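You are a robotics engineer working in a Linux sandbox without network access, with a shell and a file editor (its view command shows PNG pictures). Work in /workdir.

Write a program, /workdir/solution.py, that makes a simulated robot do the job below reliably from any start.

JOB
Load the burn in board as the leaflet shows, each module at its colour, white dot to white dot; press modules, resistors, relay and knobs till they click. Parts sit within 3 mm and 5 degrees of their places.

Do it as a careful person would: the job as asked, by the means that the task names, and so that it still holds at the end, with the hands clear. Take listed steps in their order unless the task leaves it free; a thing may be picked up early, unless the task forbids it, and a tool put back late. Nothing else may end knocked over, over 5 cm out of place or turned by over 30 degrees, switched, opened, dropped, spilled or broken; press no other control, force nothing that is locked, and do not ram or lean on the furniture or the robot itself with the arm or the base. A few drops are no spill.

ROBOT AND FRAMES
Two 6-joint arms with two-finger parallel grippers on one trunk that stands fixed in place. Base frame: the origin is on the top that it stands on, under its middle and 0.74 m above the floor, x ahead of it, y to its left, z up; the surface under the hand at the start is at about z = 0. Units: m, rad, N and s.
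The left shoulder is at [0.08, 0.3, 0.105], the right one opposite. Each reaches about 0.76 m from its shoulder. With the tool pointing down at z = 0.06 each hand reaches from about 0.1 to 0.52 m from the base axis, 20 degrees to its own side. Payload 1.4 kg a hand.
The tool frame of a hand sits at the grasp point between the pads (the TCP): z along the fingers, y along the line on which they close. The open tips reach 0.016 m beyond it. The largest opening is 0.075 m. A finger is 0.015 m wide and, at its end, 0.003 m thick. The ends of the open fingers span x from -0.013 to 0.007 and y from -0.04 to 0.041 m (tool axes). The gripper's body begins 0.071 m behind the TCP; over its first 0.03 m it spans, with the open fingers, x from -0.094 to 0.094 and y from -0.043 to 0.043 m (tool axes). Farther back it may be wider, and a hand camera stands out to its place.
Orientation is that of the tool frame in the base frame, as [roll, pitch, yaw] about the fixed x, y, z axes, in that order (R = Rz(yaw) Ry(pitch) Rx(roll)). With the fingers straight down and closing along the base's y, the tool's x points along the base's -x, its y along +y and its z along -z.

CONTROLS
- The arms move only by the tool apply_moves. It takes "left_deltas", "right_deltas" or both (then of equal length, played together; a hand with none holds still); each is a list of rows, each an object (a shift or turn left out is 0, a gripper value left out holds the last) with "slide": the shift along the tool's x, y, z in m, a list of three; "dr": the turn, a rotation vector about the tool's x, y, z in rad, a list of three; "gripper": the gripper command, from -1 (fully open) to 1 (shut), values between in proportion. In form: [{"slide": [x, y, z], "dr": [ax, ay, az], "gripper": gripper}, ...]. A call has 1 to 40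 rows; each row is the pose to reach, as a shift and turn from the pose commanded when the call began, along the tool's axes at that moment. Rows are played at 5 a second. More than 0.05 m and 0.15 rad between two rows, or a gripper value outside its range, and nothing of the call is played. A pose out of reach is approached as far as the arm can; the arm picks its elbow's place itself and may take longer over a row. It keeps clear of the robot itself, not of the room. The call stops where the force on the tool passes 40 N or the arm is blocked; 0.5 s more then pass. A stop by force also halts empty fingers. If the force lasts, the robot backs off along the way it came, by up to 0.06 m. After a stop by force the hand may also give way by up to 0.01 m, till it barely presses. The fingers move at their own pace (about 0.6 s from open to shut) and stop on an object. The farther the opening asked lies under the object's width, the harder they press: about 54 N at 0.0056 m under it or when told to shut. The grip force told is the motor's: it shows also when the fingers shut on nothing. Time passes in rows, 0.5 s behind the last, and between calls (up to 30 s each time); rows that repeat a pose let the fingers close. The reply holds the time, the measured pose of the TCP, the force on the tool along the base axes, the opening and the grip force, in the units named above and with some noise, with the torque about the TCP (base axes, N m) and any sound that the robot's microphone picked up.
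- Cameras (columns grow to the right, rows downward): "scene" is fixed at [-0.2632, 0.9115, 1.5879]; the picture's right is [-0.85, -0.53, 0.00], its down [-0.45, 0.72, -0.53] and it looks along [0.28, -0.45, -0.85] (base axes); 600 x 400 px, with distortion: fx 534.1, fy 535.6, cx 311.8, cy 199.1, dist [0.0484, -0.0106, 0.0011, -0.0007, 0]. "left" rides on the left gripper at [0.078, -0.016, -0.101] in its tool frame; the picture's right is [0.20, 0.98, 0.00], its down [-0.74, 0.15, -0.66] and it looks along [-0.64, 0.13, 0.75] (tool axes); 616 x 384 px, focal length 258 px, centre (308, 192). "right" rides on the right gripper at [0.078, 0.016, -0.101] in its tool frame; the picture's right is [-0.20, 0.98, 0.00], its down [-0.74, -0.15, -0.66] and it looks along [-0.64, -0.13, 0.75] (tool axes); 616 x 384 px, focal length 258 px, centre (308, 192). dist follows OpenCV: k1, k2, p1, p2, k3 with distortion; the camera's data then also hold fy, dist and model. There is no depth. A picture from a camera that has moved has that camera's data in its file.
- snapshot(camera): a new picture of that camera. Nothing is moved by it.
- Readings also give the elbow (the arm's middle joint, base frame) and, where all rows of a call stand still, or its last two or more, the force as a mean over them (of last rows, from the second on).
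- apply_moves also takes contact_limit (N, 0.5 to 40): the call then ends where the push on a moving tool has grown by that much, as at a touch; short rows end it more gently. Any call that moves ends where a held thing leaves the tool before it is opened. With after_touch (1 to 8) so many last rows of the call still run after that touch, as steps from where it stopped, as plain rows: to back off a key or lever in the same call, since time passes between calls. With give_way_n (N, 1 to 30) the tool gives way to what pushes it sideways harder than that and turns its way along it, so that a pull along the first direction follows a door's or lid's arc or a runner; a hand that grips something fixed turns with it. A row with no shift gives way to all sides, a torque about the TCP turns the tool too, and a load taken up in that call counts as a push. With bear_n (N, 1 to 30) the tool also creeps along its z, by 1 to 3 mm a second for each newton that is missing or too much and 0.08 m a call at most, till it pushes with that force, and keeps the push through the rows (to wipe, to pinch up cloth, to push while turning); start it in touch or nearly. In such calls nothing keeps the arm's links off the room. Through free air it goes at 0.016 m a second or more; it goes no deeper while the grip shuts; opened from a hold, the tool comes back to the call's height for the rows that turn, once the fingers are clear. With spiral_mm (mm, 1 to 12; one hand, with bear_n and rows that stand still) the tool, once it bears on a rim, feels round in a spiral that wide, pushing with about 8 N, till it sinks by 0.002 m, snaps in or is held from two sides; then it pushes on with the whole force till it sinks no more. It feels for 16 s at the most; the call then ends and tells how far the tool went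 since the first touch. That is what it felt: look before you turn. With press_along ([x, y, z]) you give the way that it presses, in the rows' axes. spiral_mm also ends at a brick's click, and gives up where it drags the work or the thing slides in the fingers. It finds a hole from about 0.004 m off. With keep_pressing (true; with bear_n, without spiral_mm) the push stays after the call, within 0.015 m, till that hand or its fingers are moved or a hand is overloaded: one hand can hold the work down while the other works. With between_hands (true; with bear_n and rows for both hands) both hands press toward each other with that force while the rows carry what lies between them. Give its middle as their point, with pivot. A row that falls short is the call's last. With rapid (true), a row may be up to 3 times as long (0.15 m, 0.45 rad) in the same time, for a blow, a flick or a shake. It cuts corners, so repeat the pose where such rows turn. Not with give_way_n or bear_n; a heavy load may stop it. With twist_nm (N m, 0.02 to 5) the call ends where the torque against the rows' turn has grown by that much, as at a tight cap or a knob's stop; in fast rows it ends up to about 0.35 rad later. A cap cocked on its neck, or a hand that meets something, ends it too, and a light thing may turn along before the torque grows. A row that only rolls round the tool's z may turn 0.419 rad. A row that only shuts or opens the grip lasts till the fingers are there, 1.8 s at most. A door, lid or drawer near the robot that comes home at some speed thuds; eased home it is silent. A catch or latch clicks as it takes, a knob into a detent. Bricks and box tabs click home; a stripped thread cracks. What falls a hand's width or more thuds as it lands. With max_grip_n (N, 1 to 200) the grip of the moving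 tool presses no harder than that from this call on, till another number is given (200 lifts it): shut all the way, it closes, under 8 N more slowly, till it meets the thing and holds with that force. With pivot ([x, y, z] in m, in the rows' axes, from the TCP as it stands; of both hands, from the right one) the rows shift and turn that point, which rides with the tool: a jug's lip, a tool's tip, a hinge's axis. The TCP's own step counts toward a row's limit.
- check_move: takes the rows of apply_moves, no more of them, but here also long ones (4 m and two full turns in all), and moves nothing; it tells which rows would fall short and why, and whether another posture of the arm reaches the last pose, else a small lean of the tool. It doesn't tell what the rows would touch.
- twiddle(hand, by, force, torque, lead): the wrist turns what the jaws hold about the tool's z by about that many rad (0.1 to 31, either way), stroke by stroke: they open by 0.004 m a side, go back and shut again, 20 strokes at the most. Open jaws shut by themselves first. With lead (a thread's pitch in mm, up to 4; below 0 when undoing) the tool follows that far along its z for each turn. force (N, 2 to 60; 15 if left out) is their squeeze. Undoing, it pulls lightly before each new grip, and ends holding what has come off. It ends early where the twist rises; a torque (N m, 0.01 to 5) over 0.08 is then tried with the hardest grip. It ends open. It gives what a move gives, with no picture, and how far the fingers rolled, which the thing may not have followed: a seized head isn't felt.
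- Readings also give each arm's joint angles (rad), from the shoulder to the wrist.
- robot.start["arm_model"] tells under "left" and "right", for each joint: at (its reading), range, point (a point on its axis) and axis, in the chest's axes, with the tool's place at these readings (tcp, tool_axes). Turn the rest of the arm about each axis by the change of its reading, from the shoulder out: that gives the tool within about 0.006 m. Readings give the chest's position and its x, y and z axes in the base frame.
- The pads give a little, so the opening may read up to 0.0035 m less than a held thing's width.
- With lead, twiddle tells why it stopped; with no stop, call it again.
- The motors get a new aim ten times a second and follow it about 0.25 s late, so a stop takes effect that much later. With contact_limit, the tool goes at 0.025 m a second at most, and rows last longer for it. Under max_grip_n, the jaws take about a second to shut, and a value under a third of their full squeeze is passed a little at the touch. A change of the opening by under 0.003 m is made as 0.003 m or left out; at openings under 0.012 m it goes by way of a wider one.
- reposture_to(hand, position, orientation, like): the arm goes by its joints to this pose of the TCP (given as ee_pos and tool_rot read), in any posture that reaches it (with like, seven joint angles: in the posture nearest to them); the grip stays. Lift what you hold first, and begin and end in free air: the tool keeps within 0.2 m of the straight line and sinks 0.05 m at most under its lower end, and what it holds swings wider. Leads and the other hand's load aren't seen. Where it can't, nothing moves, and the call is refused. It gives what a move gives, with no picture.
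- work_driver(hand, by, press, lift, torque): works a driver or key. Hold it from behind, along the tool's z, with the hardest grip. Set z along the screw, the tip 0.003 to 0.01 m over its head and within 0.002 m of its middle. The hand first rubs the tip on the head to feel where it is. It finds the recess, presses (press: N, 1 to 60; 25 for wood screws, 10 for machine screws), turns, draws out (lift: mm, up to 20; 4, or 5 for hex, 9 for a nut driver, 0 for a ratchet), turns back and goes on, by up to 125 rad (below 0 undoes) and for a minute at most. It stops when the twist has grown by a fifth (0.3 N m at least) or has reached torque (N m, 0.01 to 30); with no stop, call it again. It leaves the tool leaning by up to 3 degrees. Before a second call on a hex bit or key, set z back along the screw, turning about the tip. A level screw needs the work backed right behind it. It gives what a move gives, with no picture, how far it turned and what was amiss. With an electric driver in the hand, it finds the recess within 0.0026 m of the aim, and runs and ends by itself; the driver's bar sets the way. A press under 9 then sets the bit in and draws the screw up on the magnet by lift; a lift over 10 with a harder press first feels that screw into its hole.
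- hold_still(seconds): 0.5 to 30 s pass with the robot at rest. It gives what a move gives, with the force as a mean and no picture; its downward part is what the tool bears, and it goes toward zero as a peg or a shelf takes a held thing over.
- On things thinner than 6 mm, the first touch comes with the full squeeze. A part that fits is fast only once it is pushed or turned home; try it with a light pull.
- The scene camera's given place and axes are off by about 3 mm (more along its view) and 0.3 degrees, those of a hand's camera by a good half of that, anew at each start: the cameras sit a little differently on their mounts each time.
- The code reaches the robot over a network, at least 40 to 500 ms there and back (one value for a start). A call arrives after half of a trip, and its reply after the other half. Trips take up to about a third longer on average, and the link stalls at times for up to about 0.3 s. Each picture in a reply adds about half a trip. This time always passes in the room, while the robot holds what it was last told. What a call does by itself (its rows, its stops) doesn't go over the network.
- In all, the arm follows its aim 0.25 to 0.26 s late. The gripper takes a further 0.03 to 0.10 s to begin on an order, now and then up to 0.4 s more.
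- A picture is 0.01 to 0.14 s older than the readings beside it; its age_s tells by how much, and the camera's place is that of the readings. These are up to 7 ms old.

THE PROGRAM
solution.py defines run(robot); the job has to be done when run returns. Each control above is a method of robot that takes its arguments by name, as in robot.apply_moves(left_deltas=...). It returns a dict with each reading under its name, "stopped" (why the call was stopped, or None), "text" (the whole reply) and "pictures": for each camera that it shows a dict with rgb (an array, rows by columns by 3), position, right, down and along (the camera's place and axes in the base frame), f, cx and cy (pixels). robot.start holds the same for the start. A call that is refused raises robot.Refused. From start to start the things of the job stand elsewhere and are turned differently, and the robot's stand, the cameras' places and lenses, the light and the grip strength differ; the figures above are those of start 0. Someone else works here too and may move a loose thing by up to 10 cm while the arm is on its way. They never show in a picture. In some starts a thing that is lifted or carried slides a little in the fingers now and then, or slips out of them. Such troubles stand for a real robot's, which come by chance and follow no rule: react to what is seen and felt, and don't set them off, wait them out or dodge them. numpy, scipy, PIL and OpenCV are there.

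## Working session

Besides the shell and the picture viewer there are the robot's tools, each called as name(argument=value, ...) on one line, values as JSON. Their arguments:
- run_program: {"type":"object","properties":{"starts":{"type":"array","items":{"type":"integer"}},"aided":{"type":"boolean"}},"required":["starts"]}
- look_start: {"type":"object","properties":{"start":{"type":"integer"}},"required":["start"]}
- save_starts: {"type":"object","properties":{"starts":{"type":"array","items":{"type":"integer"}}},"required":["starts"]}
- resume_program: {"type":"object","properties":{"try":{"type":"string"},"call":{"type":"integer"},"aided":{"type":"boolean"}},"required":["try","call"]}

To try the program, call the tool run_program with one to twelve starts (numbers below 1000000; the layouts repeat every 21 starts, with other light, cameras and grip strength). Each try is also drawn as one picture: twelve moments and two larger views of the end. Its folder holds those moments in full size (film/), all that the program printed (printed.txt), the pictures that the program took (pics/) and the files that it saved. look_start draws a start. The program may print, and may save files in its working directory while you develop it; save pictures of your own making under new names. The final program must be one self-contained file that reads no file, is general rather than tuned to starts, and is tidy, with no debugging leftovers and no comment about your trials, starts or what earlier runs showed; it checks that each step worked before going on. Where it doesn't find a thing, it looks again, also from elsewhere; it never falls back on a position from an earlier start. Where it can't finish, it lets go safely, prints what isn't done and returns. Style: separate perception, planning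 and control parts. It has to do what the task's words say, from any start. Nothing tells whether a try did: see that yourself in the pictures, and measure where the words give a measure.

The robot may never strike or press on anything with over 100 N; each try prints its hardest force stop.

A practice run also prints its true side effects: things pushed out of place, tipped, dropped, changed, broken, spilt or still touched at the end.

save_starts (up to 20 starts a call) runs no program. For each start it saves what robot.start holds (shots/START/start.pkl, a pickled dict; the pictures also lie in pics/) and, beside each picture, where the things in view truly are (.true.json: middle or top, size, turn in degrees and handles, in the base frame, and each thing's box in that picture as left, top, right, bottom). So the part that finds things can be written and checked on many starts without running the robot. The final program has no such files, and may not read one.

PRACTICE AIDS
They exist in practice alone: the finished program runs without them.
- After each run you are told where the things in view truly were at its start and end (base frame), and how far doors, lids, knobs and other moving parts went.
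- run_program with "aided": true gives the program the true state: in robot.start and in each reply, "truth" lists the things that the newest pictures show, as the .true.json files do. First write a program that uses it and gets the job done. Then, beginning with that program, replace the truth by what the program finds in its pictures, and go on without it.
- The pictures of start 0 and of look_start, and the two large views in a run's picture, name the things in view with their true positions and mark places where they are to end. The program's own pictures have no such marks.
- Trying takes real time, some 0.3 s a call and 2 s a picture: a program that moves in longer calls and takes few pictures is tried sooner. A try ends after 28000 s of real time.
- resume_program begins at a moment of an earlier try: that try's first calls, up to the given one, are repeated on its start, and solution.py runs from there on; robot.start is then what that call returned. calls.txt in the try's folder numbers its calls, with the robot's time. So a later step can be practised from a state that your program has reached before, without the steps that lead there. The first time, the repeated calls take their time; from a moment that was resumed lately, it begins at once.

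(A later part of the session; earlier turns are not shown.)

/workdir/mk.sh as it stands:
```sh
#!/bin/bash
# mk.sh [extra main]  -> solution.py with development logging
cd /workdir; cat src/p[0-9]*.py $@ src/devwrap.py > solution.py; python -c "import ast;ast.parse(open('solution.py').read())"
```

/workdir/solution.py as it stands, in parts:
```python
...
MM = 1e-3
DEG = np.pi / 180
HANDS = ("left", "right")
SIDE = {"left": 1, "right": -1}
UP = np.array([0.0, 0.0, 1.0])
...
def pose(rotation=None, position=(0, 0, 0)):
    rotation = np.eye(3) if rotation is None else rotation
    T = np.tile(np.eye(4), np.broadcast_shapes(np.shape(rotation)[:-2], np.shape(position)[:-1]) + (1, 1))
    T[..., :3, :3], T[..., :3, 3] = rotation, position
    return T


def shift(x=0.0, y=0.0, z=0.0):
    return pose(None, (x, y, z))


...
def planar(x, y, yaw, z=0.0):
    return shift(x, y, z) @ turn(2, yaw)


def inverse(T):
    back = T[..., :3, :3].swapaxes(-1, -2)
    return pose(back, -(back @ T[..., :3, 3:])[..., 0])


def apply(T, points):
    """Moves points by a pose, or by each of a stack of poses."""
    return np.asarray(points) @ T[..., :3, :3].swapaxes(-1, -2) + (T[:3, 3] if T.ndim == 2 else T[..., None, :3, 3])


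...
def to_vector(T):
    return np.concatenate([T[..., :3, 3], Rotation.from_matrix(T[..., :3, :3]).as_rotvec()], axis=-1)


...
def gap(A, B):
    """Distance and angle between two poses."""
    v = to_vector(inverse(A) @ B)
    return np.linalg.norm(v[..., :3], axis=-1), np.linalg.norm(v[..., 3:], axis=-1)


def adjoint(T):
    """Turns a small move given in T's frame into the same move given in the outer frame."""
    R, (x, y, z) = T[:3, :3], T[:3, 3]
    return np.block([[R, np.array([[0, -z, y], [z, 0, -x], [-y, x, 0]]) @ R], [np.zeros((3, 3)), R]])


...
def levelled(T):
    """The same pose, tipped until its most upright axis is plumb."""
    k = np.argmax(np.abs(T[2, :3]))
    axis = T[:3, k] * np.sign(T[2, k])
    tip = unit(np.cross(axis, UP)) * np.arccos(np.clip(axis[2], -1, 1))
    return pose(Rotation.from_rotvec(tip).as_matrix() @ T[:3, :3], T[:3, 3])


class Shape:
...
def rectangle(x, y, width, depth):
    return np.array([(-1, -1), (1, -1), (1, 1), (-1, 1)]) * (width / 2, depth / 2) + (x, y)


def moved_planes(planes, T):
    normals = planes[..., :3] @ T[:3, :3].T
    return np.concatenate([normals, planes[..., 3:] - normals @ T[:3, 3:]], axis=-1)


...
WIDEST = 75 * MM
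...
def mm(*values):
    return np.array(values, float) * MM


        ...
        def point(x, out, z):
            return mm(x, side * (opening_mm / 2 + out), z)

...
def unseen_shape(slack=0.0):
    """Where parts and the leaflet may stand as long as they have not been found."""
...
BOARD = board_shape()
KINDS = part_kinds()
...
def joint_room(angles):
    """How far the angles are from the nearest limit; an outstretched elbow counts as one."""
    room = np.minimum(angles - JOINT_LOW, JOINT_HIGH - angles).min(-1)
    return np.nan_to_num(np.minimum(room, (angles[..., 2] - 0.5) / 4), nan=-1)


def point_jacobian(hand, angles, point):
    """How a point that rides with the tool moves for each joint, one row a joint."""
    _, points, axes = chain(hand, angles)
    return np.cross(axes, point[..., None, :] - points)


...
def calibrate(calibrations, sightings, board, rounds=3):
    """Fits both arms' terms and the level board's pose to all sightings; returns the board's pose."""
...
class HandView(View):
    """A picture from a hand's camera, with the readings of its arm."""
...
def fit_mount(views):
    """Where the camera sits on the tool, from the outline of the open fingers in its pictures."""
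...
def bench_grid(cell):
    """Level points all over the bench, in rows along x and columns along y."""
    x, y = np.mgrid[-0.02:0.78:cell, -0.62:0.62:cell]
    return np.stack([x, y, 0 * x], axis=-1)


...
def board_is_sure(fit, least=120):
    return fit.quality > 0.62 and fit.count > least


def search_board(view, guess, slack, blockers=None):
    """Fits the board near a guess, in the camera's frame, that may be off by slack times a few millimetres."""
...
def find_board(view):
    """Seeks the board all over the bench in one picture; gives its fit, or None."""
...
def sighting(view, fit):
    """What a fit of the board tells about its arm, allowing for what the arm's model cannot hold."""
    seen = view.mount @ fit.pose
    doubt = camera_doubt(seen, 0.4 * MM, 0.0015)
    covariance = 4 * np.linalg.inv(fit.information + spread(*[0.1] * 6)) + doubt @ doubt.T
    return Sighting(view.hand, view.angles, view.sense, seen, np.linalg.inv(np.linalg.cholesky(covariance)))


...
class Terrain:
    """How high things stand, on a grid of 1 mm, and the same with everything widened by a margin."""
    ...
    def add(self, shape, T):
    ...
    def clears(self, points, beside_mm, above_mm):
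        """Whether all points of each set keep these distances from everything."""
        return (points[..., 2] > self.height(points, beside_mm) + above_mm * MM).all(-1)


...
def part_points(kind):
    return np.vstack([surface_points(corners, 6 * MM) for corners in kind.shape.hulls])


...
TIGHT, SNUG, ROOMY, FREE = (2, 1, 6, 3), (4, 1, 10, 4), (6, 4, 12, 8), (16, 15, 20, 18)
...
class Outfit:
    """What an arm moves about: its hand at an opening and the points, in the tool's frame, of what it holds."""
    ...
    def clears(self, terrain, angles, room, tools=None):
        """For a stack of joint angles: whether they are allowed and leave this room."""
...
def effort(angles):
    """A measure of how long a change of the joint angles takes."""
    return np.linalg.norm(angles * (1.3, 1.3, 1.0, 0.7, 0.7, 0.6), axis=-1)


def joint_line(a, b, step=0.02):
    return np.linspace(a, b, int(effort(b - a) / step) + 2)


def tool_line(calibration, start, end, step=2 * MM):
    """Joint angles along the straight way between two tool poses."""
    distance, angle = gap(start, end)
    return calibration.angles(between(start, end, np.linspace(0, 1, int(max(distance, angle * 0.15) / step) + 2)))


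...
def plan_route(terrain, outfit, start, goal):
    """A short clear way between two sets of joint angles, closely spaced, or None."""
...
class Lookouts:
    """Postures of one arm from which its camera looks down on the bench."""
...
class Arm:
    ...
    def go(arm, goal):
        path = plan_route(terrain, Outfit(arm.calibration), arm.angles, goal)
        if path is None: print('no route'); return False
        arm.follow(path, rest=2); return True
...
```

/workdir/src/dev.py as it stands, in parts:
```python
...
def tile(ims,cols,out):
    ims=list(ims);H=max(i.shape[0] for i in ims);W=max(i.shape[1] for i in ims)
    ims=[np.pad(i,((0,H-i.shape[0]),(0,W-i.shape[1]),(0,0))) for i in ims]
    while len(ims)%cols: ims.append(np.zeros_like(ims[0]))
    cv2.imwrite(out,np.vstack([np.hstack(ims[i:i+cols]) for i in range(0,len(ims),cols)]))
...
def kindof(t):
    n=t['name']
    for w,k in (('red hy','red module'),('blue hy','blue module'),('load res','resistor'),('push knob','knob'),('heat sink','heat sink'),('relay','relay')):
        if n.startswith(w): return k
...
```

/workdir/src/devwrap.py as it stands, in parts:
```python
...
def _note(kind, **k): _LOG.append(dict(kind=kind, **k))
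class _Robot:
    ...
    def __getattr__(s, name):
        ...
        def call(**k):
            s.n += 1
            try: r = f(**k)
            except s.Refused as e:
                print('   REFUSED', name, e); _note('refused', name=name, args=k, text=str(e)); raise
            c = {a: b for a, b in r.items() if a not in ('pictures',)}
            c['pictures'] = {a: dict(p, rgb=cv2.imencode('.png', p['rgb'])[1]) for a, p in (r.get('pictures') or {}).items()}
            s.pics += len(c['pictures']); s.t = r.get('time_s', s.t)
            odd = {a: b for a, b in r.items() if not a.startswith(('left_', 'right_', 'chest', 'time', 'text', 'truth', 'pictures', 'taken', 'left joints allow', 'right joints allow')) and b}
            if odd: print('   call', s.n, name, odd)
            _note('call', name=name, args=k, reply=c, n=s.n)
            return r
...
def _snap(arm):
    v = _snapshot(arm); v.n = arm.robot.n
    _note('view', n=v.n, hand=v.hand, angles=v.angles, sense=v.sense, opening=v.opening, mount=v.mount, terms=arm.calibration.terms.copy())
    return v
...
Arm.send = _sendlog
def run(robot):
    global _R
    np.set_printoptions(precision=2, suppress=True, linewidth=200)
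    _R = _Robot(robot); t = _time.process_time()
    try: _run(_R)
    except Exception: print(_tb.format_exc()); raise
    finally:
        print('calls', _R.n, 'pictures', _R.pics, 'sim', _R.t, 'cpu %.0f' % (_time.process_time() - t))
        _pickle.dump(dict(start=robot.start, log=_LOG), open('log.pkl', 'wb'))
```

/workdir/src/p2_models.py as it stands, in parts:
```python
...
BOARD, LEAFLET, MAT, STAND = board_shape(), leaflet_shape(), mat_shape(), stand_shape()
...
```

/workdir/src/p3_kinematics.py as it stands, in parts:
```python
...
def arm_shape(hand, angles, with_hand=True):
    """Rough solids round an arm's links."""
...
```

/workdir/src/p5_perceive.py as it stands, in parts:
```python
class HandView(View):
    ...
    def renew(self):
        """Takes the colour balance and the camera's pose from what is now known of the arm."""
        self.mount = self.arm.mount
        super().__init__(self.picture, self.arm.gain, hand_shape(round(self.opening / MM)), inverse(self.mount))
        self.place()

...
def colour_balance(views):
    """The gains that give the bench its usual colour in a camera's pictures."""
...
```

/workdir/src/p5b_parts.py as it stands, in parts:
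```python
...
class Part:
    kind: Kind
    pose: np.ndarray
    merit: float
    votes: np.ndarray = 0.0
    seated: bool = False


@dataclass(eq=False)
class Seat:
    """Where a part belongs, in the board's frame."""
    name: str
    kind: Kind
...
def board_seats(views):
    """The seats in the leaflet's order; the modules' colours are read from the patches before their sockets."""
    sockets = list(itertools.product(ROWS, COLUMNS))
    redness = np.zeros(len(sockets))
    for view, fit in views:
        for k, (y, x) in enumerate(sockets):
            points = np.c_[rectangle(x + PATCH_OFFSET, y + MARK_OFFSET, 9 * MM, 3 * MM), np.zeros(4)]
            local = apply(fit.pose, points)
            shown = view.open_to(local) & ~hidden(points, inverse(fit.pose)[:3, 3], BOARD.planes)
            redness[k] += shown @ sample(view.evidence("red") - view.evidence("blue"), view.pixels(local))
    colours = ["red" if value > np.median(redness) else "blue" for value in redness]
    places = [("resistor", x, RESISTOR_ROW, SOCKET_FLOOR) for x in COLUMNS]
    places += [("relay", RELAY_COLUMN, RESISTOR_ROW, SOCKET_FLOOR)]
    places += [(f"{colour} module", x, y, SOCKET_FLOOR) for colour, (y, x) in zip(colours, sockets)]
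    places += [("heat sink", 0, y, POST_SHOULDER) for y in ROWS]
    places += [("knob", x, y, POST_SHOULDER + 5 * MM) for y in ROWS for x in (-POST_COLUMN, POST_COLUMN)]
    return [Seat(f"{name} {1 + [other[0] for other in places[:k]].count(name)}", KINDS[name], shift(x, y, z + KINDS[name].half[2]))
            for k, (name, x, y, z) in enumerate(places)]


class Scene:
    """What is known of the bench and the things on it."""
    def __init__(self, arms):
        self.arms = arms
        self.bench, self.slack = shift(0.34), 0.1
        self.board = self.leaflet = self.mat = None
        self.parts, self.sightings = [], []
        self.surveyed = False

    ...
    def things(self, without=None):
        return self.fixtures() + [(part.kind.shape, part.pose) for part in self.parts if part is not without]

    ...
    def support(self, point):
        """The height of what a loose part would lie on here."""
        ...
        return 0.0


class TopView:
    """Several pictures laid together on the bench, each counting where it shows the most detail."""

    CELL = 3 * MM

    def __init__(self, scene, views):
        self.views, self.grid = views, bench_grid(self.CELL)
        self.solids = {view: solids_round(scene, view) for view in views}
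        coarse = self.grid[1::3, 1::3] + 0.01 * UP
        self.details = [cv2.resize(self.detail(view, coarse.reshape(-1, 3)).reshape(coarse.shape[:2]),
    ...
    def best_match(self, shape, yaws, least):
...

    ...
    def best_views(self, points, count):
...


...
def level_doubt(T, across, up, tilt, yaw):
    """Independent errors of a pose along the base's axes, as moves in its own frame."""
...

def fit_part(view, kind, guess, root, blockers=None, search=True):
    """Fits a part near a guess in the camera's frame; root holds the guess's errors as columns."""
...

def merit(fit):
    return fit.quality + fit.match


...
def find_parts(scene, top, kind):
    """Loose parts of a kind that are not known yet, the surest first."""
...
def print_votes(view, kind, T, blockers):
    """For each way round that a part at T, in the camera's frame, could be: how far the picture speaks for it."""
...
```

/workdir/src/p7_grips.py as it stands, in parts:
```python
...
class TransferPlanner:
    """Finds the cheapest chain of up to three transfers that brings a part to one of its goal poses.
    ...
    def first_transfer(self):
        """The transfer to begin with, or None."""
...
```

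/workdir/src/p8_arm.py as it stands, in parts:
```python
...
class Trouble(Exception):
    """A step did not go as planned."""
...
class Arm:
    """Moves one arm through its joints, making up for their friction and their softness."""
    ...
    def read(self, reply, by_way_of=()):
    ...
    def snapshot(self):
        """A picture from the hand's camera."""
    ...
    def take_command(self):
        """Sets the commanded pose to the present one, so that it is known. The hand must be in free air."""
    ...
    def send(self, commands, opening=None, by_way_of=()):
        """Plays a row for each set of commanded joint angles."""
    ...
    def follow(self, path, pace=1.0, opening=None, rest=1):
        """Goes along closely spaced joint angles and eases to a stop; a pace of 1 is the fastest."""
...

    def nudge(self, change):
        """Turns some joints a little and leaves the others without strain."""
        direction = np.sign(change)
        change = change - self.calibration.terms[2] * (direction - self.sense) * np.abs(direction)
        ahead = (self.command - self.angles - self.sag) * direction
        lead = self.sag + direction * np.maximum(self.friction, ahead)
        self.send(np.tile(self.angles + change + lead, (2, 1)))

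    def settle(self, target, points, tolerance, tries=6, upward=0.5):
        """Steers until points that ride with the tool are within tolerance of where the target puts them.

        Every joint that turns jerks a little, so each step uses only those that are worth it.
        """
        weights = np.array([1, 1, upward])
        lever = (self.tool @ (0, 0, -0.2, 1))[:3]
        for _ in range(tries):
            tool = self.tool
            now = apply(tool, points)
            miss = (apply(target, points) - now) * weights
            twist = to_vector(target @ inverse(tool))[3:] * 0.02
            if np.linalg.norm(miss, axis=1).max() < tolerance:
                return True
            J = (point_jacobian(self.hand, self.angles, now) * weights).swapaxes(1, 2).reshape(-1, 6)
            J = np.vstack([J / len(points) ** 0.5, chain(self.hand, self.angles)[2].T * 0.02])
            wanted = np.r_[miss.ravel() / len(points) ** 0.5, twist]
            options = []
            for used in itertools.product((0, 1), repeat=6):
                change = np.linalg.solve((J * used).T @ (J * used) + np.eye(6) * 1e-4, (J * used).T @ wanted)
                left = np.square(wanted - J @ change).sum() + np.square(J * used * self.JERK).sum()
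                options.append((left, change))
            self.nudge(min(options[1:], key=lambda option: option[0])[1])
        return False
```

```bash
cd /workdir; python - <<'E'
s=open('/workdir/src/p8_arm.py').read()
s=s.replace('''    def nudge(self''','''    def glide(self, target, pace=0.4, opening=None):
        """Moves the tool straight to a pose."""
        path = tool_line(self.calibration, self.tool, target)
        if joint_room(path).min() < 0:
            raise Trouble(f"the {self.hand} arm cannot reach there")
        backlash = -self.calibration.terms[2] * np.clip((path[-1] - path[0]) / self.BACKLASH, -1, 1)
        self.follow(path + np.linspace(self.angles - path[0], backlash, len(path)), pace, opening, rest=2)

    def set_fingers(self, opening):
        self.send(np.tile(self.command, (3, 1)), opening)

    def strain(self, point, force):
        """The extra command with which the arm pushes straight down at a point."""
        return point_jacobian(self.hand, self.angles, point) @ -UP * force / self.STIFFNESS

    def ease_to(self, command, rows=4):
        self.send(np.vstack([np.linspace(self.command, command, rows + 1)[1:], command, command]))

    def nudge(self''')
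s=s.replace('''        lever = (self.tool @ (0, 0, -0.2, 1))[:3]
''','')
open('/workdir/src/p8_arm.py','w').write(s)
s=open('/workdir/src/p5b_parts.py').read()
s+='''

def refit_loose(scene, view, part, doubt=3 * MM):
    """Fits a loose part near where it is thought to be; gives the fit, with its pose in the camera's frame."""
    blockers = scene.blockers(view, part.pose, part.kind.half.max() * 1.5, scene.things(part))
    corners = apply(part.pose, np.array(list(itertools.product((-1, 1), repeat=3))) * (part.kind.half + 4 * MM))
    uneven = np.ptp([scene.support(corner) for corner in corners]) > 0 or gap(part.pose, levelled(part.pose))[1] > 0.05
    long = part.kind.half.max() / (20 * MM)
    root = level_doubt(part.pose, doubt, 3 * MM if uneven else 1.5 * MM, (0.12 if uneven else 0.012) / long ** 0.5, doubt / (40 * MM) / long)
    fit = fit_part(view, part.kind, inverse(view.camera) @ part.pose, root, blockers)
    if merit(fit) > SURE:
        part.votes = part.votes + print_votes(view, part.kind, fit.pose, blockers)
    return fit


def laid_down(scene, kind, T):
    """The pose of a part that lies flat on what is under it, if T is nearly that; else T."""
    flat = levelled(T)
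    flat[2, 3] = scene.support(T[:3, 3]) + np.abs(flat[2, :3]) @ kind.half
    return flat if gap(flat, T)[0] < 4 * MM and gap(flat, T)[1] * kind.half.max() < 1.5 * MM else T


def fit_held(view, kind, held):
    """Fits a part between the fingers; held is its likely pose in the tool's frame."""
    fits = []
    for slide in (1, 3):
        pivot = apply(inverse(held), (0, 0, 10 * MM))
        swing = 0.03 if kind.name == "heat sink" else 0.06
        doubt = np.diag([1.5 * MM * slide, 0.7 * MM, 1.5 * MM * slide, 0.01, swing * slide, 0.01])
        root = adjoint(pose(held[:3, :3].T, pivot)) @ doubt
        fits.append(fit_part(view, kind, inverse(view.mount) @ held, root))
        if merit(fits[-1]) > SURE + 0.15:
            break
    return max(fits, key=merit)


def fit_loaded_board(scene, view, held=None, slack=1.0):
    """Fits the board with what is already on it; held is a part in the hand, with its pose in the camera's frame."""
    back = inverse(view.camera)
    solids = [(part.kind.shape, back @ part.pose) for part in scene.parts if part.seated] + ([held] if held else [])
    blockers = np.concatenate([moved_planes(shape.planes, T) for shape, T in solids]) if solids else None
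    return search_board(view, back @ scene.board, slack, blockers)
'''
s=s.replace('''def merit(fit):''','''SURE = 1.15


def merit(fit):''')
s=s.replace('''    seated: bool = False

''','''    seated: bool = False

    def goals(self, place):
        """The poses in which it would be rightly at a place, as far as its print has been read."""
        return place @ self.kind.same_use @ inverse(self.kind.same_look[np.argmax(self.votes)])

''',1)
open('/workdir/src/p5b_parts.py','w').write(s)
E
cat > src/p9_job.py <<'E'


# ======================================================================================
# Control: the job
# ======================================================================================

PARK = {hand: np.array([0.35 * SIDE[hand], -0.65, 2.15, 1.35, 0, 0]) for hand in HANDS}
OTHER = dict(zip(HANDS, HANDS[::-1]))
SEARCH_ORDER = ("heat sink", "red module", "blue module", "relay", "resistor", "knob")


class Rover:
    """Moves the arms about the bench, one at a time, and looks round with them."""

    def __init__(self, robot):
        self.arms = {hand: Arm(robot, hand) for hand in HANDS}
        self.scene = Scene(self.arms)
        self.lookouts = {hand: Lookouts(hand, HandView(robot.start["pictures"][hand], arm, arm.angles))
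                         for hand, arm in self.arms.items()}
        self.seats = []

    def terrains(self, without=None):
        """The bench alone, and for each hand the bench with the other arm parked."""
        ground = Terrain()
        for shape, T in self.scene.things(without):
            ground.add(shape, T)
        if not self.scene.surveyed:
            ground.add(unseen_shape(self.scene.slack), self.scene.bench)
        return {None: ground, **{hand: Terrain(ground).add(arm_shape(other, PARK[other]), np.eye(4)) for hand, other in OTHER.items()}}

    def travel(self, arm, goal, terrain, opening=None, load=()):
        outfit = Outfit(arm.calibration, max(arm.opening, opening or 0), np.reshape(load, (-1, 3)))
        path = plan_route(terrain, outfit, arm.angles, goal)
        if path is None:
            raise Trouble(f"no clear way for the {arm.hand} arm")
        arm.follow(path, 0.8 if len(load) else 1.0, opening, rest=2)

    def park(self, hand):
        arm = self.arms[hand]
        if effort(arm.angles - PARK[hand]) > 0.1:
            self.travel(arm, PARK[hand], self.terrains()[hand])

    def use(self, hand):
        self.park(OTHER[hand])
        return self.arms[hand]

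    def look(self, arm):
        view = arm.snapshot()
        view.others = {OTHER[arm.hand]: self.arms[OTHER[arm.hand]].angles}
        return view

    def look_from(self, arm, worth):
        """Takes a picture from the lookout that is worth the most and can be reached; gives its number too."""
        angles, terrain = self.lookouts[arm.hand].angles, self.terrains()[arm.hand]
        worth = np.where(Outfit(arm.calibration).clears(terrain, angles, FREE), worth, 0)
        order = np.argsort(0.04 * effort(angles - arm.angles) - worth / max(worth.max(), 1e-9))
        for k in order[worth[order] > 0][:12]:
            path = plan_route(terrain, Outfit(arm.calibration), arm.angles, angles[k])
            if path is not None:
                self.use(arm.hand).follow(path, opening=WIDEST, rest=2)
                return self.look(arm), k
        return None, None

    def study_board(self, arm, wanted=4):
        """Looks at the board from several sides, which also tells how the arm and its camera truly stand."""
        scene, lookouts = self.scene, self.lookouts[arm.hand]
        views, fits, fresh = [], [], np.ones(len(lookouts.angles))
        for _ in range(wanted + 6):
            points = apply(planar(0.33, 0, -np.pi / 2) if scene.board is None else scene.board, BOARD.patches["green"][::12, :3])
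            view, k = self.look_from(arm, np.minimum(lookouts.detail(arm.calibration, points), 1.0).sum(1) * fresh)
            if view is None:
                break
            fresh *= 1 - np.exp(-np.square((lookouts.angles - lookouts.angles[k]) * (1, 1, 1, 1, 1.5, 0.7)).sum(1))
            views.append(view)
            arm.gain, arm.mount = colour_balance(views), fit_mount(views)
            for seen in views:
                seen.renew()
            fit = None if scene.board is None else search_board(view, inverse(view.camera) @ scene.board, 4 if len(fits) < 2 else 2)
            if fit is None or not board_is_sure(fit, 300):
                fit = find_board(view)
            if fit is not None:
                fits.append((view, fit))
                scene.board = calibrate({hand: self.arms[hand].calibration for hand in HANDS},
                                        [sighting(*pair) for pair in scene.board_views + fits],
                                        view.camera @ fit.pose if scene.board is None else scene.board)
                scene.bench, scene.slack = shift(*scene.board[:2, 3]), 0.0
            if len(fits) == wanted:
                break
        if len(fits) < 2:
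            raise Trouble(f"the {arm.hand} camera does not find the board")
        scene.board_views += fits
        return views

    def sweep(self, arm, points, weights, views, most):
        """Adds pictures until these points of the bench show about as well as this arm can show them."""
        detail = np.minimum(self.lookouts[arm.hand].detail(arm.calibration, points), 0.8)
        for _ in range(most):
            top = TopView(self.scene, views)
            seen = np.max([top.detail(view, points) for view in views] + [np.zeros(len(points))], axis=0)
            worth = np.maximum(detail - seen, 0) ** 2 @ weights
            view, k = self.look_from(arm, worth * (worth > 0.004 * weights.sum()))
            if view is None:
                break
            views.append(view)
            detail[np.square(self.lookouts[arm.hand].angles - view.angles).sum(1) < 0.1] = 0

    def bench_points(self):
        points = bench_grid(0.025).reshape(-1, 3)
        x, y, _ = (points - self.scene.bench[:3, 3]).T
        return points[(np.abs(y) < 0.48) & (points[:, 0] > 0.04) & (x < 0.35) & ((x < 0.22) | (np.abs(y) > 0.15))]

    def survey(self):
        """Finds the board, its seats, the leaflet, the mat and the parts."""
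        scene, views = self.scene, []
        for arm in self.arms.values():
            arm.take_command()
            arm.follow(joint_line(arm.angles, PARK[arm.hand]))
        for arm in self.arms.values():
            views += self.study_board(arm)
            points = self.bench_points()
            self.sweep(arm, points, np.where(points[:, 1] * SIDE[arm.hand] > -0.05, 1, 0.05), views, 7)
        for view in views:
            view.place()
        top = TopView(scene, views)
        scene.leaflet = top.best_match(LEAFLET, np.arange(-12, 13) * DEG, 0.3)
        scene.mat = top.best_match(MAT, np.arange(-90, 90, 2) * DEG, 0.3)
        if scene.leaflet is None:
            raise Trouble("the leaflet's stand is not found")
        self.seats = board_seats(scene.board_views)
        self.collect(views)
        scene.surveyed = True

    def collect(self, views):
        """Adds the missing parts that these pictures show."""
        scene, top = self.scene, TopView(self.scene, views)
        for kind in map(KINDS.get, SEARCH_ORDER):
            missing = kind.count - sum(part.kind is kind for part in scene.parts)
            for part in find_parts(scene, top, kind)[:missing] if missing else []:
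                if part.merit > 0.95:
                    part.pose = laid_down(scene, kind, part.pose)
                    scene.parts.append(part)
                    if kind.print_frame is not None:
                        for view in top.best_views(part.pose[:3, 3] + mm((0, 0, 20), (15, 0, 5), (-15, 0, 5)), 5):
                            refit_loose(scene, view, part)

    def search(self, kind, near=None):
        """Looks for a missing part: round where it was last, then all over the bench."""
        known, points, views = sum(part.kind is kind for part in self.scene.parts), self.bench_points(), []
        areas = [np.ones(len(points))] * 2
        if near is not None:
            areas.insert(0, 1.0 * (np.linalg.norm(points - near, axis=1) < 0.14))
        for weights in areas:
            for hand in sorted(HANDS, key=lambda hand: -SIDE[hand] * (weights @ points[:, 1])):
                self.sweep(self.arms[hand], points, weights * np.where(points[:, 1] * SIDE[hand] > -0.1, 1, 0.1), views,
                           2 if weights.min() == 0 else 6)
                if views:
                    self.collect(views)
                if sum(part.kind is kind for part in self.scene.parts) > known:
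                    return
        raise Trouble(f"no further {kind.name} is found")

    def read_print(self, part):
        """Looks at the faces of a part on which its print may be, until it has been seen."""
        for _ in range(4):
            votes = part.votes + np.zeros(len(part.kind.same_look))
            faces = part.pose @ part.kind.same_look[votes > votes.max() - 0.1] @ part.kind.print_frame
            faces = faces[faces[:, 2, 2] > -0.5]
            if votes.max() > 0.5 or not len(faces):
                return
            worths = {hand: np.max([np.minimum(self.lookouts[hand].detail(arm.calibration, face[None, :3, 3], face[:3, 2])[:, 0], 1)
                                    for face in faces], axis=0) for hand, arm in self.arms.items()}
            hand = max(HANDS, key=lambda hand: np.sort(worths[hand])[-10])
            view, _ = self.look_from(self.arms[hand], worths[hand])
            if view is None or merit(refit_loose(self.scene, view, part)) < SURE:
                return


class Job(Rover):
    """Brings the parts to their seats."""

    def __init__(self, robot):
        super().__init__(robot)
        self.in_work = None

    def choose(self, seat):
        """The loose parts that fit a seat, the handiest first."""
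        parts = sorted((part for part in self.scene.parts if part.kind is seat.kind and not part.seated), key=lambda part: -part.pose[1, 3])
        peers = sorted((peer for peer in self.seats if peer.kind is seat.kind and peer.part is None), key=lambda peer: peer.pose[0, 3])
        rank = peers.index(seat)
        return sorted(parts, key=lambda part, order=tuple(parts): (part is not self.in_work, abs(order.index(part) - rank)))

    def plan(self, part, seat):
        goals = part.goals(self.scene.board @ seat.pose)
        return TransferPlanner(self.arms, self.terrains(part), part.kind, part.pose, goals).first_transfer()

    def advance(self, seat):
        """Brings a part one transfer nearer to a seat."""
        if not self.choose(seat):
            self.search(seat.kind)
        for part in self.choose(seat):
            if part.kind.print_frame is not None and part is not self.in_work:
                self.read_print(part)
            transfer = self.plan(part, seat)
            if transfer is not None:
                break
        else:
            raise Trouble(f"no {seat.kind.name} can be reached")
        self.in_work = part
        arm, transfer = self.pick(part, seat, transfer)
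        if transfer.final:
            self.insert(arm, part, seat, transfer)
        else:
            self.set_down(arm, part, transfer)

    def relocate(self, view, part):
        """Finds a part anew in a picture; gives its pose as this arm sees it."""
        for doubt in (3 * MM, 7 * MM):
            fit = refit_loose(self.scene, view, part, doubt)
            if merit(fit) > SURE:
                seen = view.camera @ fit.pose
                part.pose = laid_down(self.scene, part.kind, seen)
                return seen
        self.scene.parts.remove(part)
        self.collect([view])
        if not any(other.kind is part.kind and not other.seated and other.fresh for other in self.scene.parts):
            self.search(part.kind, part.pose[:3, 3])
        raise Trouble(f"the {part.kind.name} is not where it was")

    def pick(self, part, seat, transfer):
        """Looks at a part from just above it, takes it and lifts it."""
        for _ in range(5):
            arm = self.use(transfer.hand)
            hover = shift(z=HOVER) @ part.pose @ transfer.grip
            self.travel(arm, arm.calibration.angles(hover), self.terrains()[arm.hand], transfer.opening)
            reading = np.argmax(part.votes)
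            seen = self.relocate(self.look(arm), part)
            distance, angle = gap(part.pose, transfer.source)
            if distance > 4 * MM or angle > 0.06 or np.argmax(part.votes) != reading:
                transfer = self.plan(part, seat)
                if transfer is None:
                    raise Trouble(f"the {part.kind.name} cannot be reached")
            distance, angle = gap(arm.tool, shift(z=HOVER) @ seen @ transfer.grip)
            if transfer.hand == arm.hand and distance < 12 * MM and angle < 0.2:
                break
        else:
            raise Trouble(f"the hand does not get over the {part.kind.name}")
        goal, tips = seen @ transfer.grip, mm((0, -15, 14), (0, 15, 14))
        top = part.pose[2, 3] + np.abs(part.pose[2, :3]) @ part.kind.half
        above = shift(z=np.clip(top + 5 * MM - apply(goal, tips)[:, 2].min(), 0, HOVER)) @ goal
        arm.glide(above, opening=transfer.opening)
        arm.settle(above, tips, 1.5 * MM, 3)
        arm.glide(goal, 0.15)
        arm.settle(goal, tips, 1.0 * MM, 3, upward=1.3)
        arm.set_fingers(0.0)
        if not -4.5 * MM < arm.opening - transfer.width < 2 * MM:
            arm.set_fingers(transfer.opening)
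            arm.glide(shift(z=HOVER) @ goal)
            raise Trouble(f"the fingers did not close on the {part.kind.name}")
        arm.glide(shift(z=HOVER) @ goal, 0.3)
        return arm, transfer

    def carry(self, arm, part, held, place, height):
        """Carries the held part to this height above a place."""
        goal = arm.calibration.angles(shift(z=height) @ place @ inverse(held))
        self.travel(arm, goal, self.terrains(part)[arm.hand], load=apply(held, part_points(part.kind)))

    def see_held(self, view, part, held):
        fit = fit_held(view, part.kind, held)
        if merit(fit) < SURE - 0.15:
            raise Trouble(f"the {part.kind.name} does not show in the fingers")
        return fit

    def set_down(self, arm, part, transfer):
        """Leaves the held part at a free spot."""
        held = inverse(transfer.grip)
        self.carry(arm, part, held, transfer.target, 20 * MM)
        view = self.look(arm)
        held = view.mount @ self.see_held(view, part, held).pose
        goal = transfer.target @ transfer.grip
        points = part_points(part.kind)
        goal = shift(z=apply(transfer.target, points)[:, 2].min() - apply(goal @ held, points)[:, 2].min()) @ goal
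        arm.glide(shift(z=-0.5 * MM) @ goal, 0.15)
        arm.set_fingers(min(transfer.width + 12 * MM, WIDEST))
        part.pose = laid_down(self.scene, part.kind, levelled(arm.tool @ held))
        arm.glide(shift(z=HOVER) @ goal, 0.3)

    def insert(self, arm, part, seat, transfer):
        """Steers the held part into its seat by sight, presses it home and lets go."""
        kind, scene = part.kind, self.scene
        held, in_board = inverse(transfer.grip), inverse(scene.board) @ transfer.target
        self.carry(arm, part, held, transfer.target, kind.entry + 14 * MM)
        corners = apply(inverse(in_board) @ seat.pose, np.c_[rectangle(0, 0, *2 * kind.half[:2]), [-kind.half[2]] * 4])
        for attempt in range(4):
            view = self.look(arm)
            fit = self.see_held(view, part, held)
            board = fit_loaded_board(scene, view, (kind.shape, fit.pose))
            if not board_is_sure(board):
                raise Trouble("the board does not show")
            held = view.mount @ fit.pose
            place = view.camera @ board.pose @ in_board
            goal = place @ inverse(held)
            gate = shift(z=kind.entry + 3 * MM) @ goal
            near = np.linalg.norm(apply(arm.tool @ held, corners) - apply(gate @ held, corners), axis=1).max()
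            print("   ins %.2f %.2f board %.2f %d" % (fit.quality, fit.match, board.quality, board.count), to_vector(held @ transfer.grip) * (1e3, 1e3, 1e3, 57, 57, 57), "near %.1f" % (near / MM))
            if near > 2 * MM:
                arm.glide(gate, 0.2)
            arm.settle(gate, apply(held, corners), 0.7 * MM)
            if near < 3 * MM:
                break
        def miss():
            return (apply(inverse(place), apply(arm.tool @ held, corners)) - corners).mean(0) @ place[:3, :3].T / MM
        print("   gate", miss(), end="")
        arm.glide(goal, 0.08)
        print(" down", miss(), end="")
        rest, clicks = arm.command, arm.clicks
        if kind.name != "heat sink":
            for force in (5, 10, 15, 20, 25, 30):
                arm.ease_to(rest + arm.strain(place[:3, 3], force), 2)
                print(" F%d %.1f (%.0f)" % (force, miss()[2], arm.force[2]), end="")
                if arm.clicks > clicks:
                    break
            arm.ease_to(rest)
        print(" end", miss(), arm.clicks - clicks)
        arm.set_fingers(transfer.width + 2 * RELEASE_GAP)
        part.pose, part.seated, seat.part = transfer.target, True, part
        arm.glide(shift(z=HOVER) @ goal, 0.3)
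        view = self.look(arm)

    def recover(self):
        for arm in self.arms.values():
            if effort(arm.angles - PARK[arm.hand]) > 0.1:
                arm.set_fingers(min(arm.opening + 12 * MM, WIDEST))
                arm.glide(shift(z=20 * MM) @ arm.tool)
                arm.take_command()

    def load(self):
        self.survey()
        print(len(self.scene.parts), "parts")
        for seat in self.seats:
            troubles = 0
            print(seat.name)
            while seat.part is None and troubles < 2:
                try:
                    self.advance(seat)
                except Trouble as trouble:
                    print("  ", trouble)
                    troubles += 1
                    self.recover()
        for hand in HANDS:
            self.park(hand)


def run(robot):
    Job(robot).load()
E
python - <<'E'
s=open('/workdir/src/p9_job.py').read()
s=s.replace('''        if not any(other.kind is part.kind and not other.seated and other.fresh for other in self.scene.parts):
''','''        if sum(other.kind is part.kind for other in self.scene.parts) < known:
''').replace('''        self.scene.parts.remove(part)
''','''        known = sum(other.kind is part.kind for other in self.scene.parts)
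        self.scene.parts.remove(part)
''')
open('/workdir/src/p9_job.py','w').write(s)
s=open('/workdir/src/p5b_parts.py').read()
s=s.replace("self.parts, self.sightings = [], []","self.parts, self.board_views = [], []")
open('/workdir/src/p5b_parts.py','w').write(s)
s=open('/workdir/src/devwrap.py').read()
s=s.replace("mount=v.mount, terms","mount=v.mount, gain=arm.gain, by=_tb.extract_stack()[-3].name, terms")
s=s.replace("def run(robot):\n    global _R","""def _watch(name):
    f = globals()[name]
    def g(*a, **k):
        r = f(*a, **k)
        v = [x for x in a if isinstance(x, View)][0]
        kind = [x.name if isinstance(x, Kind) else x.kind.name for x in a if isinstance(x, (Kind, Part))]
        _note('fit', f=name, n=v.n, what=kind and kind[0], pose=r.pose, quality=r.quality, match=r.match, count=r.count, camera=v.camera)
        return r
    globals()[name] = g
for _n in ('refit_loose', 'fit_held', 'fit_loaded_board'): _watch(_n)
_plan = Job.plan
def _planlog(job, part, seat):
    t = _plan(job, part, seat); s = job.scene
    _note('plan', n=_R.n, seat=seat.name, transfer=t and dict(vars(t)), votes=part.votes, part=s.parts.index(part), board=s.board, leaflet=s.leaflet, mat=s.mat,
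          parts=[(p.kind.name, p.pose, p.merit, p.seated) for p in s.parts], terms={h: a.calibration.terms.copy() for h, a in job.arms.items()}, angles={h: a.angles for h, a in job.arms.items()})
    return t
Job.plan = _planlog
def run(robot):
    global _R""").replace("if odd: print('   call', s.n, name, odd)","if odd: print('   call', s.n, name, str(odd)[:200])")
open('/workdir/src/devwrap.py','w').write(s)
E
./mk.sh; python -m pyflakes solution.py 2>&1 | head; sed -n '/^def logviews/,/return/p' src/dev.py | head -3
```

```text
python3.13: No module named pyflakes
def logviews(run,L=None):
    L=L or loadlog(run);calls={e['n']:e for e in L['log'] if e['kind']=='call'};out=[]
    arms={h:types.SimpleNamespace(hand=h,calibration=Calibration(h),mount=CAMERA_MOUNT[h],gain=np.ones(3)) for h in HANDS}
```

run_program(starts=[0], aided=true)

```text
start 0: the program ran to its end; ended at 1020 s after 567 calls; force stops 0; side effects: none; picture: runs/011_start0/film.png
truly, at the start (base frame, m): heat sink middle [0.271, -0.348, 0.011], turned -157.0 degrees; heat sink middle [0.442, -0.337, 0.011], turned -89.0 degrees; red hybrid module middle [0.348, 0.325, 0.015], turned -90.0 degrees; blue hybrid module middle [0.184, 0.153, 0.009], turned 128.0 degrees; blue hybrid module middle [0.411, 0.325, 0.015], turned 90.0 degrees; red hybrid module middle [0.411, 0.267, 0.015], turned -90.0 degrees; blue hybrid module middle [0.49, 0.243, 0.015], turned 8.0 degrees; red hybrid module middle [0.474, 0.325, 0.015], turned 90.0 degrees; blue hybrid module middle [0.208, 0.387, 0.009], turned -56.0 degrees; red hybrid module middle [0.3, 0.299, 0.015], turned 176.0 degrees; load resistor middle [0.561, 0.415, 0.006], turned -4.0 degrees; load resistor middle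 [0.361, 0.424, 0.009], turned 107.0 degrees; load resistor middle [0.212, 0.458, 0.006], turned 32.0 degrees; load resistor middle [0.382, 0.228, 0.01], turned -159.0 degrees; push knob middle [0.324, -0.217, 0.009], turned 124.0 degrees; push knob middle [0.338, -0.122, 0.009], turned 104.0 degrees
truly, at the end (base frame, m): heat sink middle [0.271, -0.348, 0.011], turned -157.0 degrees; heat sink middle [0.442, -0.337, 0.011], turned -89.0 degrees; red hybrid module middle [0.294, 0.142, 0.033], turned -91.0 degrees; blue hybrid module middle [0.362, 0.046, 0.033], turned -90.0 degrees; blue hybrid module middle [0.294, 0.046, 0.033], turned -90.0 degrees; red hybrid module middle [0.294, -0.002, 0.033], turned -91.0 degrees; blue hybrid module middle [0.294, 0.094, 0.033], turned -90.0 degrees; red hybrid module middle [0.362, 0.094, 0.033], turned -89.0 degrees; blue hybrid module middle [0.362, 0.142, 0.034], turned -90.0 degrees; red hybrid module middle [0.362, -0.002, 0.033], turned -90.0 degrees; load resistor middle [0.561, 0.415, 0.006], turned -4.0 degrees; load resistor middle [0.361, 0.424, 0.009], turned 107.0 degrees; load resistor middle [0.212, 0.458, 0.006], turned 32.0 degrees; load resistor middle [0.382, 0.227, 0.01], turned -159.0 degrees; push knob middle [0.294, -0.038, 0.056], turned 152.0 degrees; push knob middle [0.242, 0.198, 0.008], turned 87.0 degrees
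373 apply_moves {'heard': 'snap'}
 F15 -0.7 (18) F20 -1.0 (22) F25 -3.3 (26) F30 -6.0 (30) end [-0.04 -0.81 -0.21] 0
blue module 4
   ins 0.80 0.42 board 0.77 443 [-0.02 -0.06  2.06 -0.07  0.9   0.12] near 10.0
   ins 0.81 0.38 board 0.77 406 [ 0.46 -0.07  1.31 -0.1   0.19  0.19] near 0.4
   gate [ 0.07 -0.25  8.21] down [0.34 0.03 0.78] F5 0.3 (7) F10 -0.3 (14)   call 395 apply_moves {'heard': 'snap'}
 F15 -1.4 (17) F20 -2.5 (23) F25 -3.2 (27) F30 -7.0 (30) end [ 0.13  0.19 -0.65] 0
red module 4
   ins 0.78 0.44 board 0.76 330 [ 0.37  0.07  0.23  0.09  1.84 -0.08] near 11.3
   ins 0.82 0.43 board 0.76 301 [ 0.34  0.02  0.21  0.19  1.97 -0.16] near 0.8
   gate [0.22 0.12 8.42] down [-0.29  0.8   0.47] F5 -0.0 (8) F10 -0.2 (13)   call 424 apply_moves {'heard': 'snap'}
 F15 -1.8 (18) F20 -2.1 (23) F25 -3.7 (26) F30 -7.6 (31) end [ 0.61  0.68 -0.44] 0
heat sink 1
   the heat sink is not where it was
   the heat sink is not where it was
heat sink 2
   the heat sink is not where it was
   the heat sink is not where it was
knob 1
   ins 0.64 0.65 board 0.76 530 [-0.66  0.09 -0.9   0.02  2.06 -0.  ] near 11.0
   ins 0.71 0.56 board 0.76 499 [-0.79  0.13 -0.76  0.03  1.94 -0.  ] near 0.6
   gate [ 0.18  0.39 13.73] down [-0.35  1.02  9.27] F5 9.0 (15) F10 8.7 (18) F15 8.1 (24)   call 480 apply_moves {'heard': 'snap'}
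 F20 -2.5 (22) F25 -4.1 (26) F30 -7.5 (29) end [ 0.39  0.16 -1.5 ] 0
knob 2
   ins 0.92 0.53 board 0.82 268 [-1.05 -0.05 -0.45 -0.02  0.48 -0.  ] near 8.9
   ins 0.92 0.52 board 0.84 279 [-1.14 -0.11 -0.39 -0.04  0.73  0.  ] near 0.7
   gate [-0.31  0.05 13.53] down [-2.32 -0.65  7.63] F5 -0.2 (7)   call 505 apply_moves {'heard': 'snap'}
 F10 -2.1 (12) F15 -2.8 (17) F20 -3.5 (22) F25 -5.4 (25) F30 -10.1 (28) end [-1.22 -0.09 -1.76] 0
knob 3
   ins 0.74 0.62 board 0.73 364 [ 0.6   0.13  0.27  0.01 -0.29  0.  ] near 11.3
   ins 0.73 0.61 board 0.72 350 [ 0.61  0.18  0.26  0.03 -0.39  0.01] near 0.4
   gate [-0.14 -0.09 14.25] down [-0.07 -0.69  8.77] F5 8.6 (14) F10 8.2 (20) F15 7.3 (25) F20 5.4 (28) F25 3.8 (32) F30 2.6 (35) end [-2.57 -2.61  7.77] 0
knob 4
   ins 0.75 0.52 board 0.76 482 [ 0.28 -0.03  0.12 -0.01 -0.26  0.  ] near 12.9
   ins 0.75 0.56 board 0.78 461 [ 0.28 -0.05  0.12 -0.03 -0.12 -0.  ] near 1.1
   gate [-0.35 -0.22 14.14] down [-0.66 -0.03  1.83] F5 1.1 (9)   call 558 apply_moves {'heard': 'snap'}
 F10 -0.1 (12) F15 -0.6 (17) F20 -1.3 (22) F25 -2.3 (26) F30 -5.1 (31) end [-0.68 -0.77 -0.5 ] 0
calls 567 pictures 115 sim 1019.8 cpu 81
```

```bash
cd /workdir; grep -v "^   ins" runs/011_start0/printed.txt | head -70 | cut -c1-220
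```

```text
19 parts
resistor 1
   call 51 apply_moves {'left hand out of reach, approached as far as the arm can': "row 8 (row 8: the arm would meet the robot's body; short by 0.019 m and 0.0 rad)"}
   the left arm stopped: ["row 8 (row 8: the arm would meet the robot's body; short by 0.019 m and 0.0 rad)"]
   call 55 apply_moves {'left hand out of reach, approached as far as the arm can': "row 1 (row 1: the arm would meet the robot's body; short by 0.016 m and 0.0 rad)"}
   the left arm stopped: ["row 1 (row 1: the arm would meet the robot's body; short by 0.016 m and 0.0 rad)"]
resistor 2
   call 59 apply_moves {'left hand out of reach, approached as far as the arm can': "row 1 (row 1: the arm would meet the robot's body; short by 0.018 m and 0.0 rad)"}
   the left arm stopped: ["row 1 (row 1: the arm would meet the robot's body; short by 0.018 m and 0.0 rad)"]
   call 63 apply_moves {'left hand out of reach, approached as far as the arm can': "row 1 (row 1: the arm would meet the robot's body; short by 0.02 m and 0.0 rad)"}
   the left arm stopped: ["row 1 (row 1: the arm would meet the robot's body; short by 0.02 m and 0.0 rad)"]
resistor 3
   call 67 apply_moves {'left hand out of reach, approached as far as the arm can': "row 2 (row 2: the arm would meet the robot's body; short by 0.027 m and 0.035 rad)"}
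   the left arm stopped: ["row 2 (row 2: the arm would meet the robot's body; short by 0.027 m and 0.035 rad)"]
   call 71 apply_moves {'left hand out of reach, approached as far as the arm can': "row 1 (row 1: the arm would meet the robot's body; short by 0.009 m and 0.017 rad)"}
   the left arm stopped: ["row 1 (row 1: the arm would meet the robot's body; short by 0.009 m and 0.017 rad)"]
resistor 4
   call 75 apply_moves {'left hand out of reach, approached as far as the arm can': "row 1 (row 1: the arm would meet the robot's body; short by 0.007 m and 0.0 rad)"}
   the left arm stopped: ["row 1 (row 1: the arm would meet the robot's body; short by 0.007 m and 0.0 rad)"]
   call 79 apply_moves {'left hand out of reach, approached as far as the arm can': "row 1 (row 1: the arm would meet the robot's body; short by 0.009 m and 0.0 rad)"}
   the left arm stopped: ["row 1 (row 1: the arm would meet the robot's body; short by 0.009 m and 0.0 rad)"]
relay 1
   gate [ 0.34 -0.01  7.66] down [-0.3  -0.88  0.36] F5 -3.0 (5) F10 -5.1 (10) F15 -6.7 (14)   call 127 apply_moves {'heard': 'snap'}
 F20 -9.0 (18) F25 -11.9 (22) F30 -16.6 (26) end [-1.05 -0.02 -4.09] 0
blue module 1
   the blue module does not show in the fingers
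   no further blue module is found
red module 1
   gate [-0.37  0.73  7.44] down [-0.94 -0.02  1.74] F5 1.2 (8) F10 0.5 (14)   call 243 apply_moves {'heard': 'snap'}
 F15 -0.5 (19) F20 -0.9 (23) F25 -4.3 (26) F30 -6.3 (31) end [-1.21 -0.59  0.27] 0
blue module 2
   gate [-0.23  0.14  7.57] down [-0.08 -0.96  1.3 ] F5 0.6 (8) F10 0.1 (12)   call 270 apply_moves {'heard': 'snap'}
 F15 -1.3 (17) F20 -1.6 (21) F25 -2.1 (25) F30 -6.4 (28) end [ 0.32 -0.97 -0.09] 0
red module 2
   gate [ 0.01 -0.36  7.21] down [-0.33 -0.45  0.68] F5 -0.5 (7) F10 -1.4 (9) F15 -2.3 (14)   call 317 apply_moves {'heard': 'snap'}
 F20 -4.0 (17) F25 -4.8 (22) F30 -6.2 (26) end [-0.53 -0.94 -1.38] 0
red module 3
   gate [-0.41 -0.11  7.99] down [0.35 0.52 0.14] F5 -0.2 (9) F10 -0.7 (14)   call 340 apply_moves {'heard': 'snap'}
 F15 -1.7 (18) F20 -2.1 (23) F25 -4.0 (26) F30 -5.9 (29) end [ 0.41  0.55 -1.28] 0
blue module 3
   gate [ 0.38 -0.11  8.67] down [-0.1  -0.47  1.45] F5 0.9 (8) F10 0.4 (12)   call 373 apply_moves {'heard': 'snap'}
 F15 -0.7 (18) F20 -1.0 (22) F25 -3.3 (26) F30 -6.0 (30) end [-0.04 -0.81 -0.21] 0
blue module 4
   gate [ 0.07 -0.25  8.21] down [0.34 0.03 0.78] F5 0.3 (7) F10 -0.3 (14)   call 395 apply_moves {'heard': 'snap'}
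 F15 -1.4 (17) F20 -2.5 (23) F25 -3.2 (27) F30 -7.0 (30) end [ 0.13  0.19 -0.65] 0
red module 4
   gate [0.22 0.12 8.42] down [-0.29  0.8   0.47] F5 -0.0 (8) F10 -0.2 (13)   call 424 apply_moves {'heard': 'snap'}
 F15 -1.8 (18) F20 -2.1 (23) F25 -3.7 (26) F30 -7.6 (31) end [ 0.61  0.68 -0.44] 0
heat sink 1
   the heat sink is not where it was
   the heat sink is not where it was
heat sink 2
   the heat sink is not where it was
   the heat sink is not where it was
knob 1
   gate [ 0.18  0.39 13.73] down [-0.35  1.02  9.27] F5 9.0 (15) F10 8.7 (18) F15 8.1 (24)   call 480 apply_moves {'heard': 'snap'}
 F20 -2.5 (22) F25 -4.1 (26) F30 -7.5 (29) end [ 0.39  0.16 -1.5 ] 0
knob 2
   gate [-0.31  0.05 13.53] down [-2.32 -0.65  7.63] F5 -0.2 (7)   call 505 apply_moves {'heard': 'snap'}
 F10 -2.1 (12) F15 -2.8 (17) F20 -3.5 (22) F25 -5.4 (25) F30 -10.1 (28) end [-1.22 -0.09 -1.76] 0
knob 3
   gate [-0.14 -0.09 14.25] down [-0.07 -0.69  8.77] F5 8.6 (14) F10 8.2 (20) F15 7.3 (25) F20 5.4 (28) F25 3.8 (32) F30 2.6 (35) end [-2.57 -2.61  7.77] 0
knob 4
   gate [-0.35 -0.22 14.14] down [-0.66 -0.03  1.83] F5 1.1 (9)   call 558 apply_moves {'heard': 'snap'}
 F10 -0.1 (12) F15 -0.6 (17) F20 -1.3 (22) F25 -2.3 (26) F30 -5.1 (31) end [-0.68 -0.77 -0.5 ] 0
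calls 567 pictures 115 sim 1019.8 cpu 81
```

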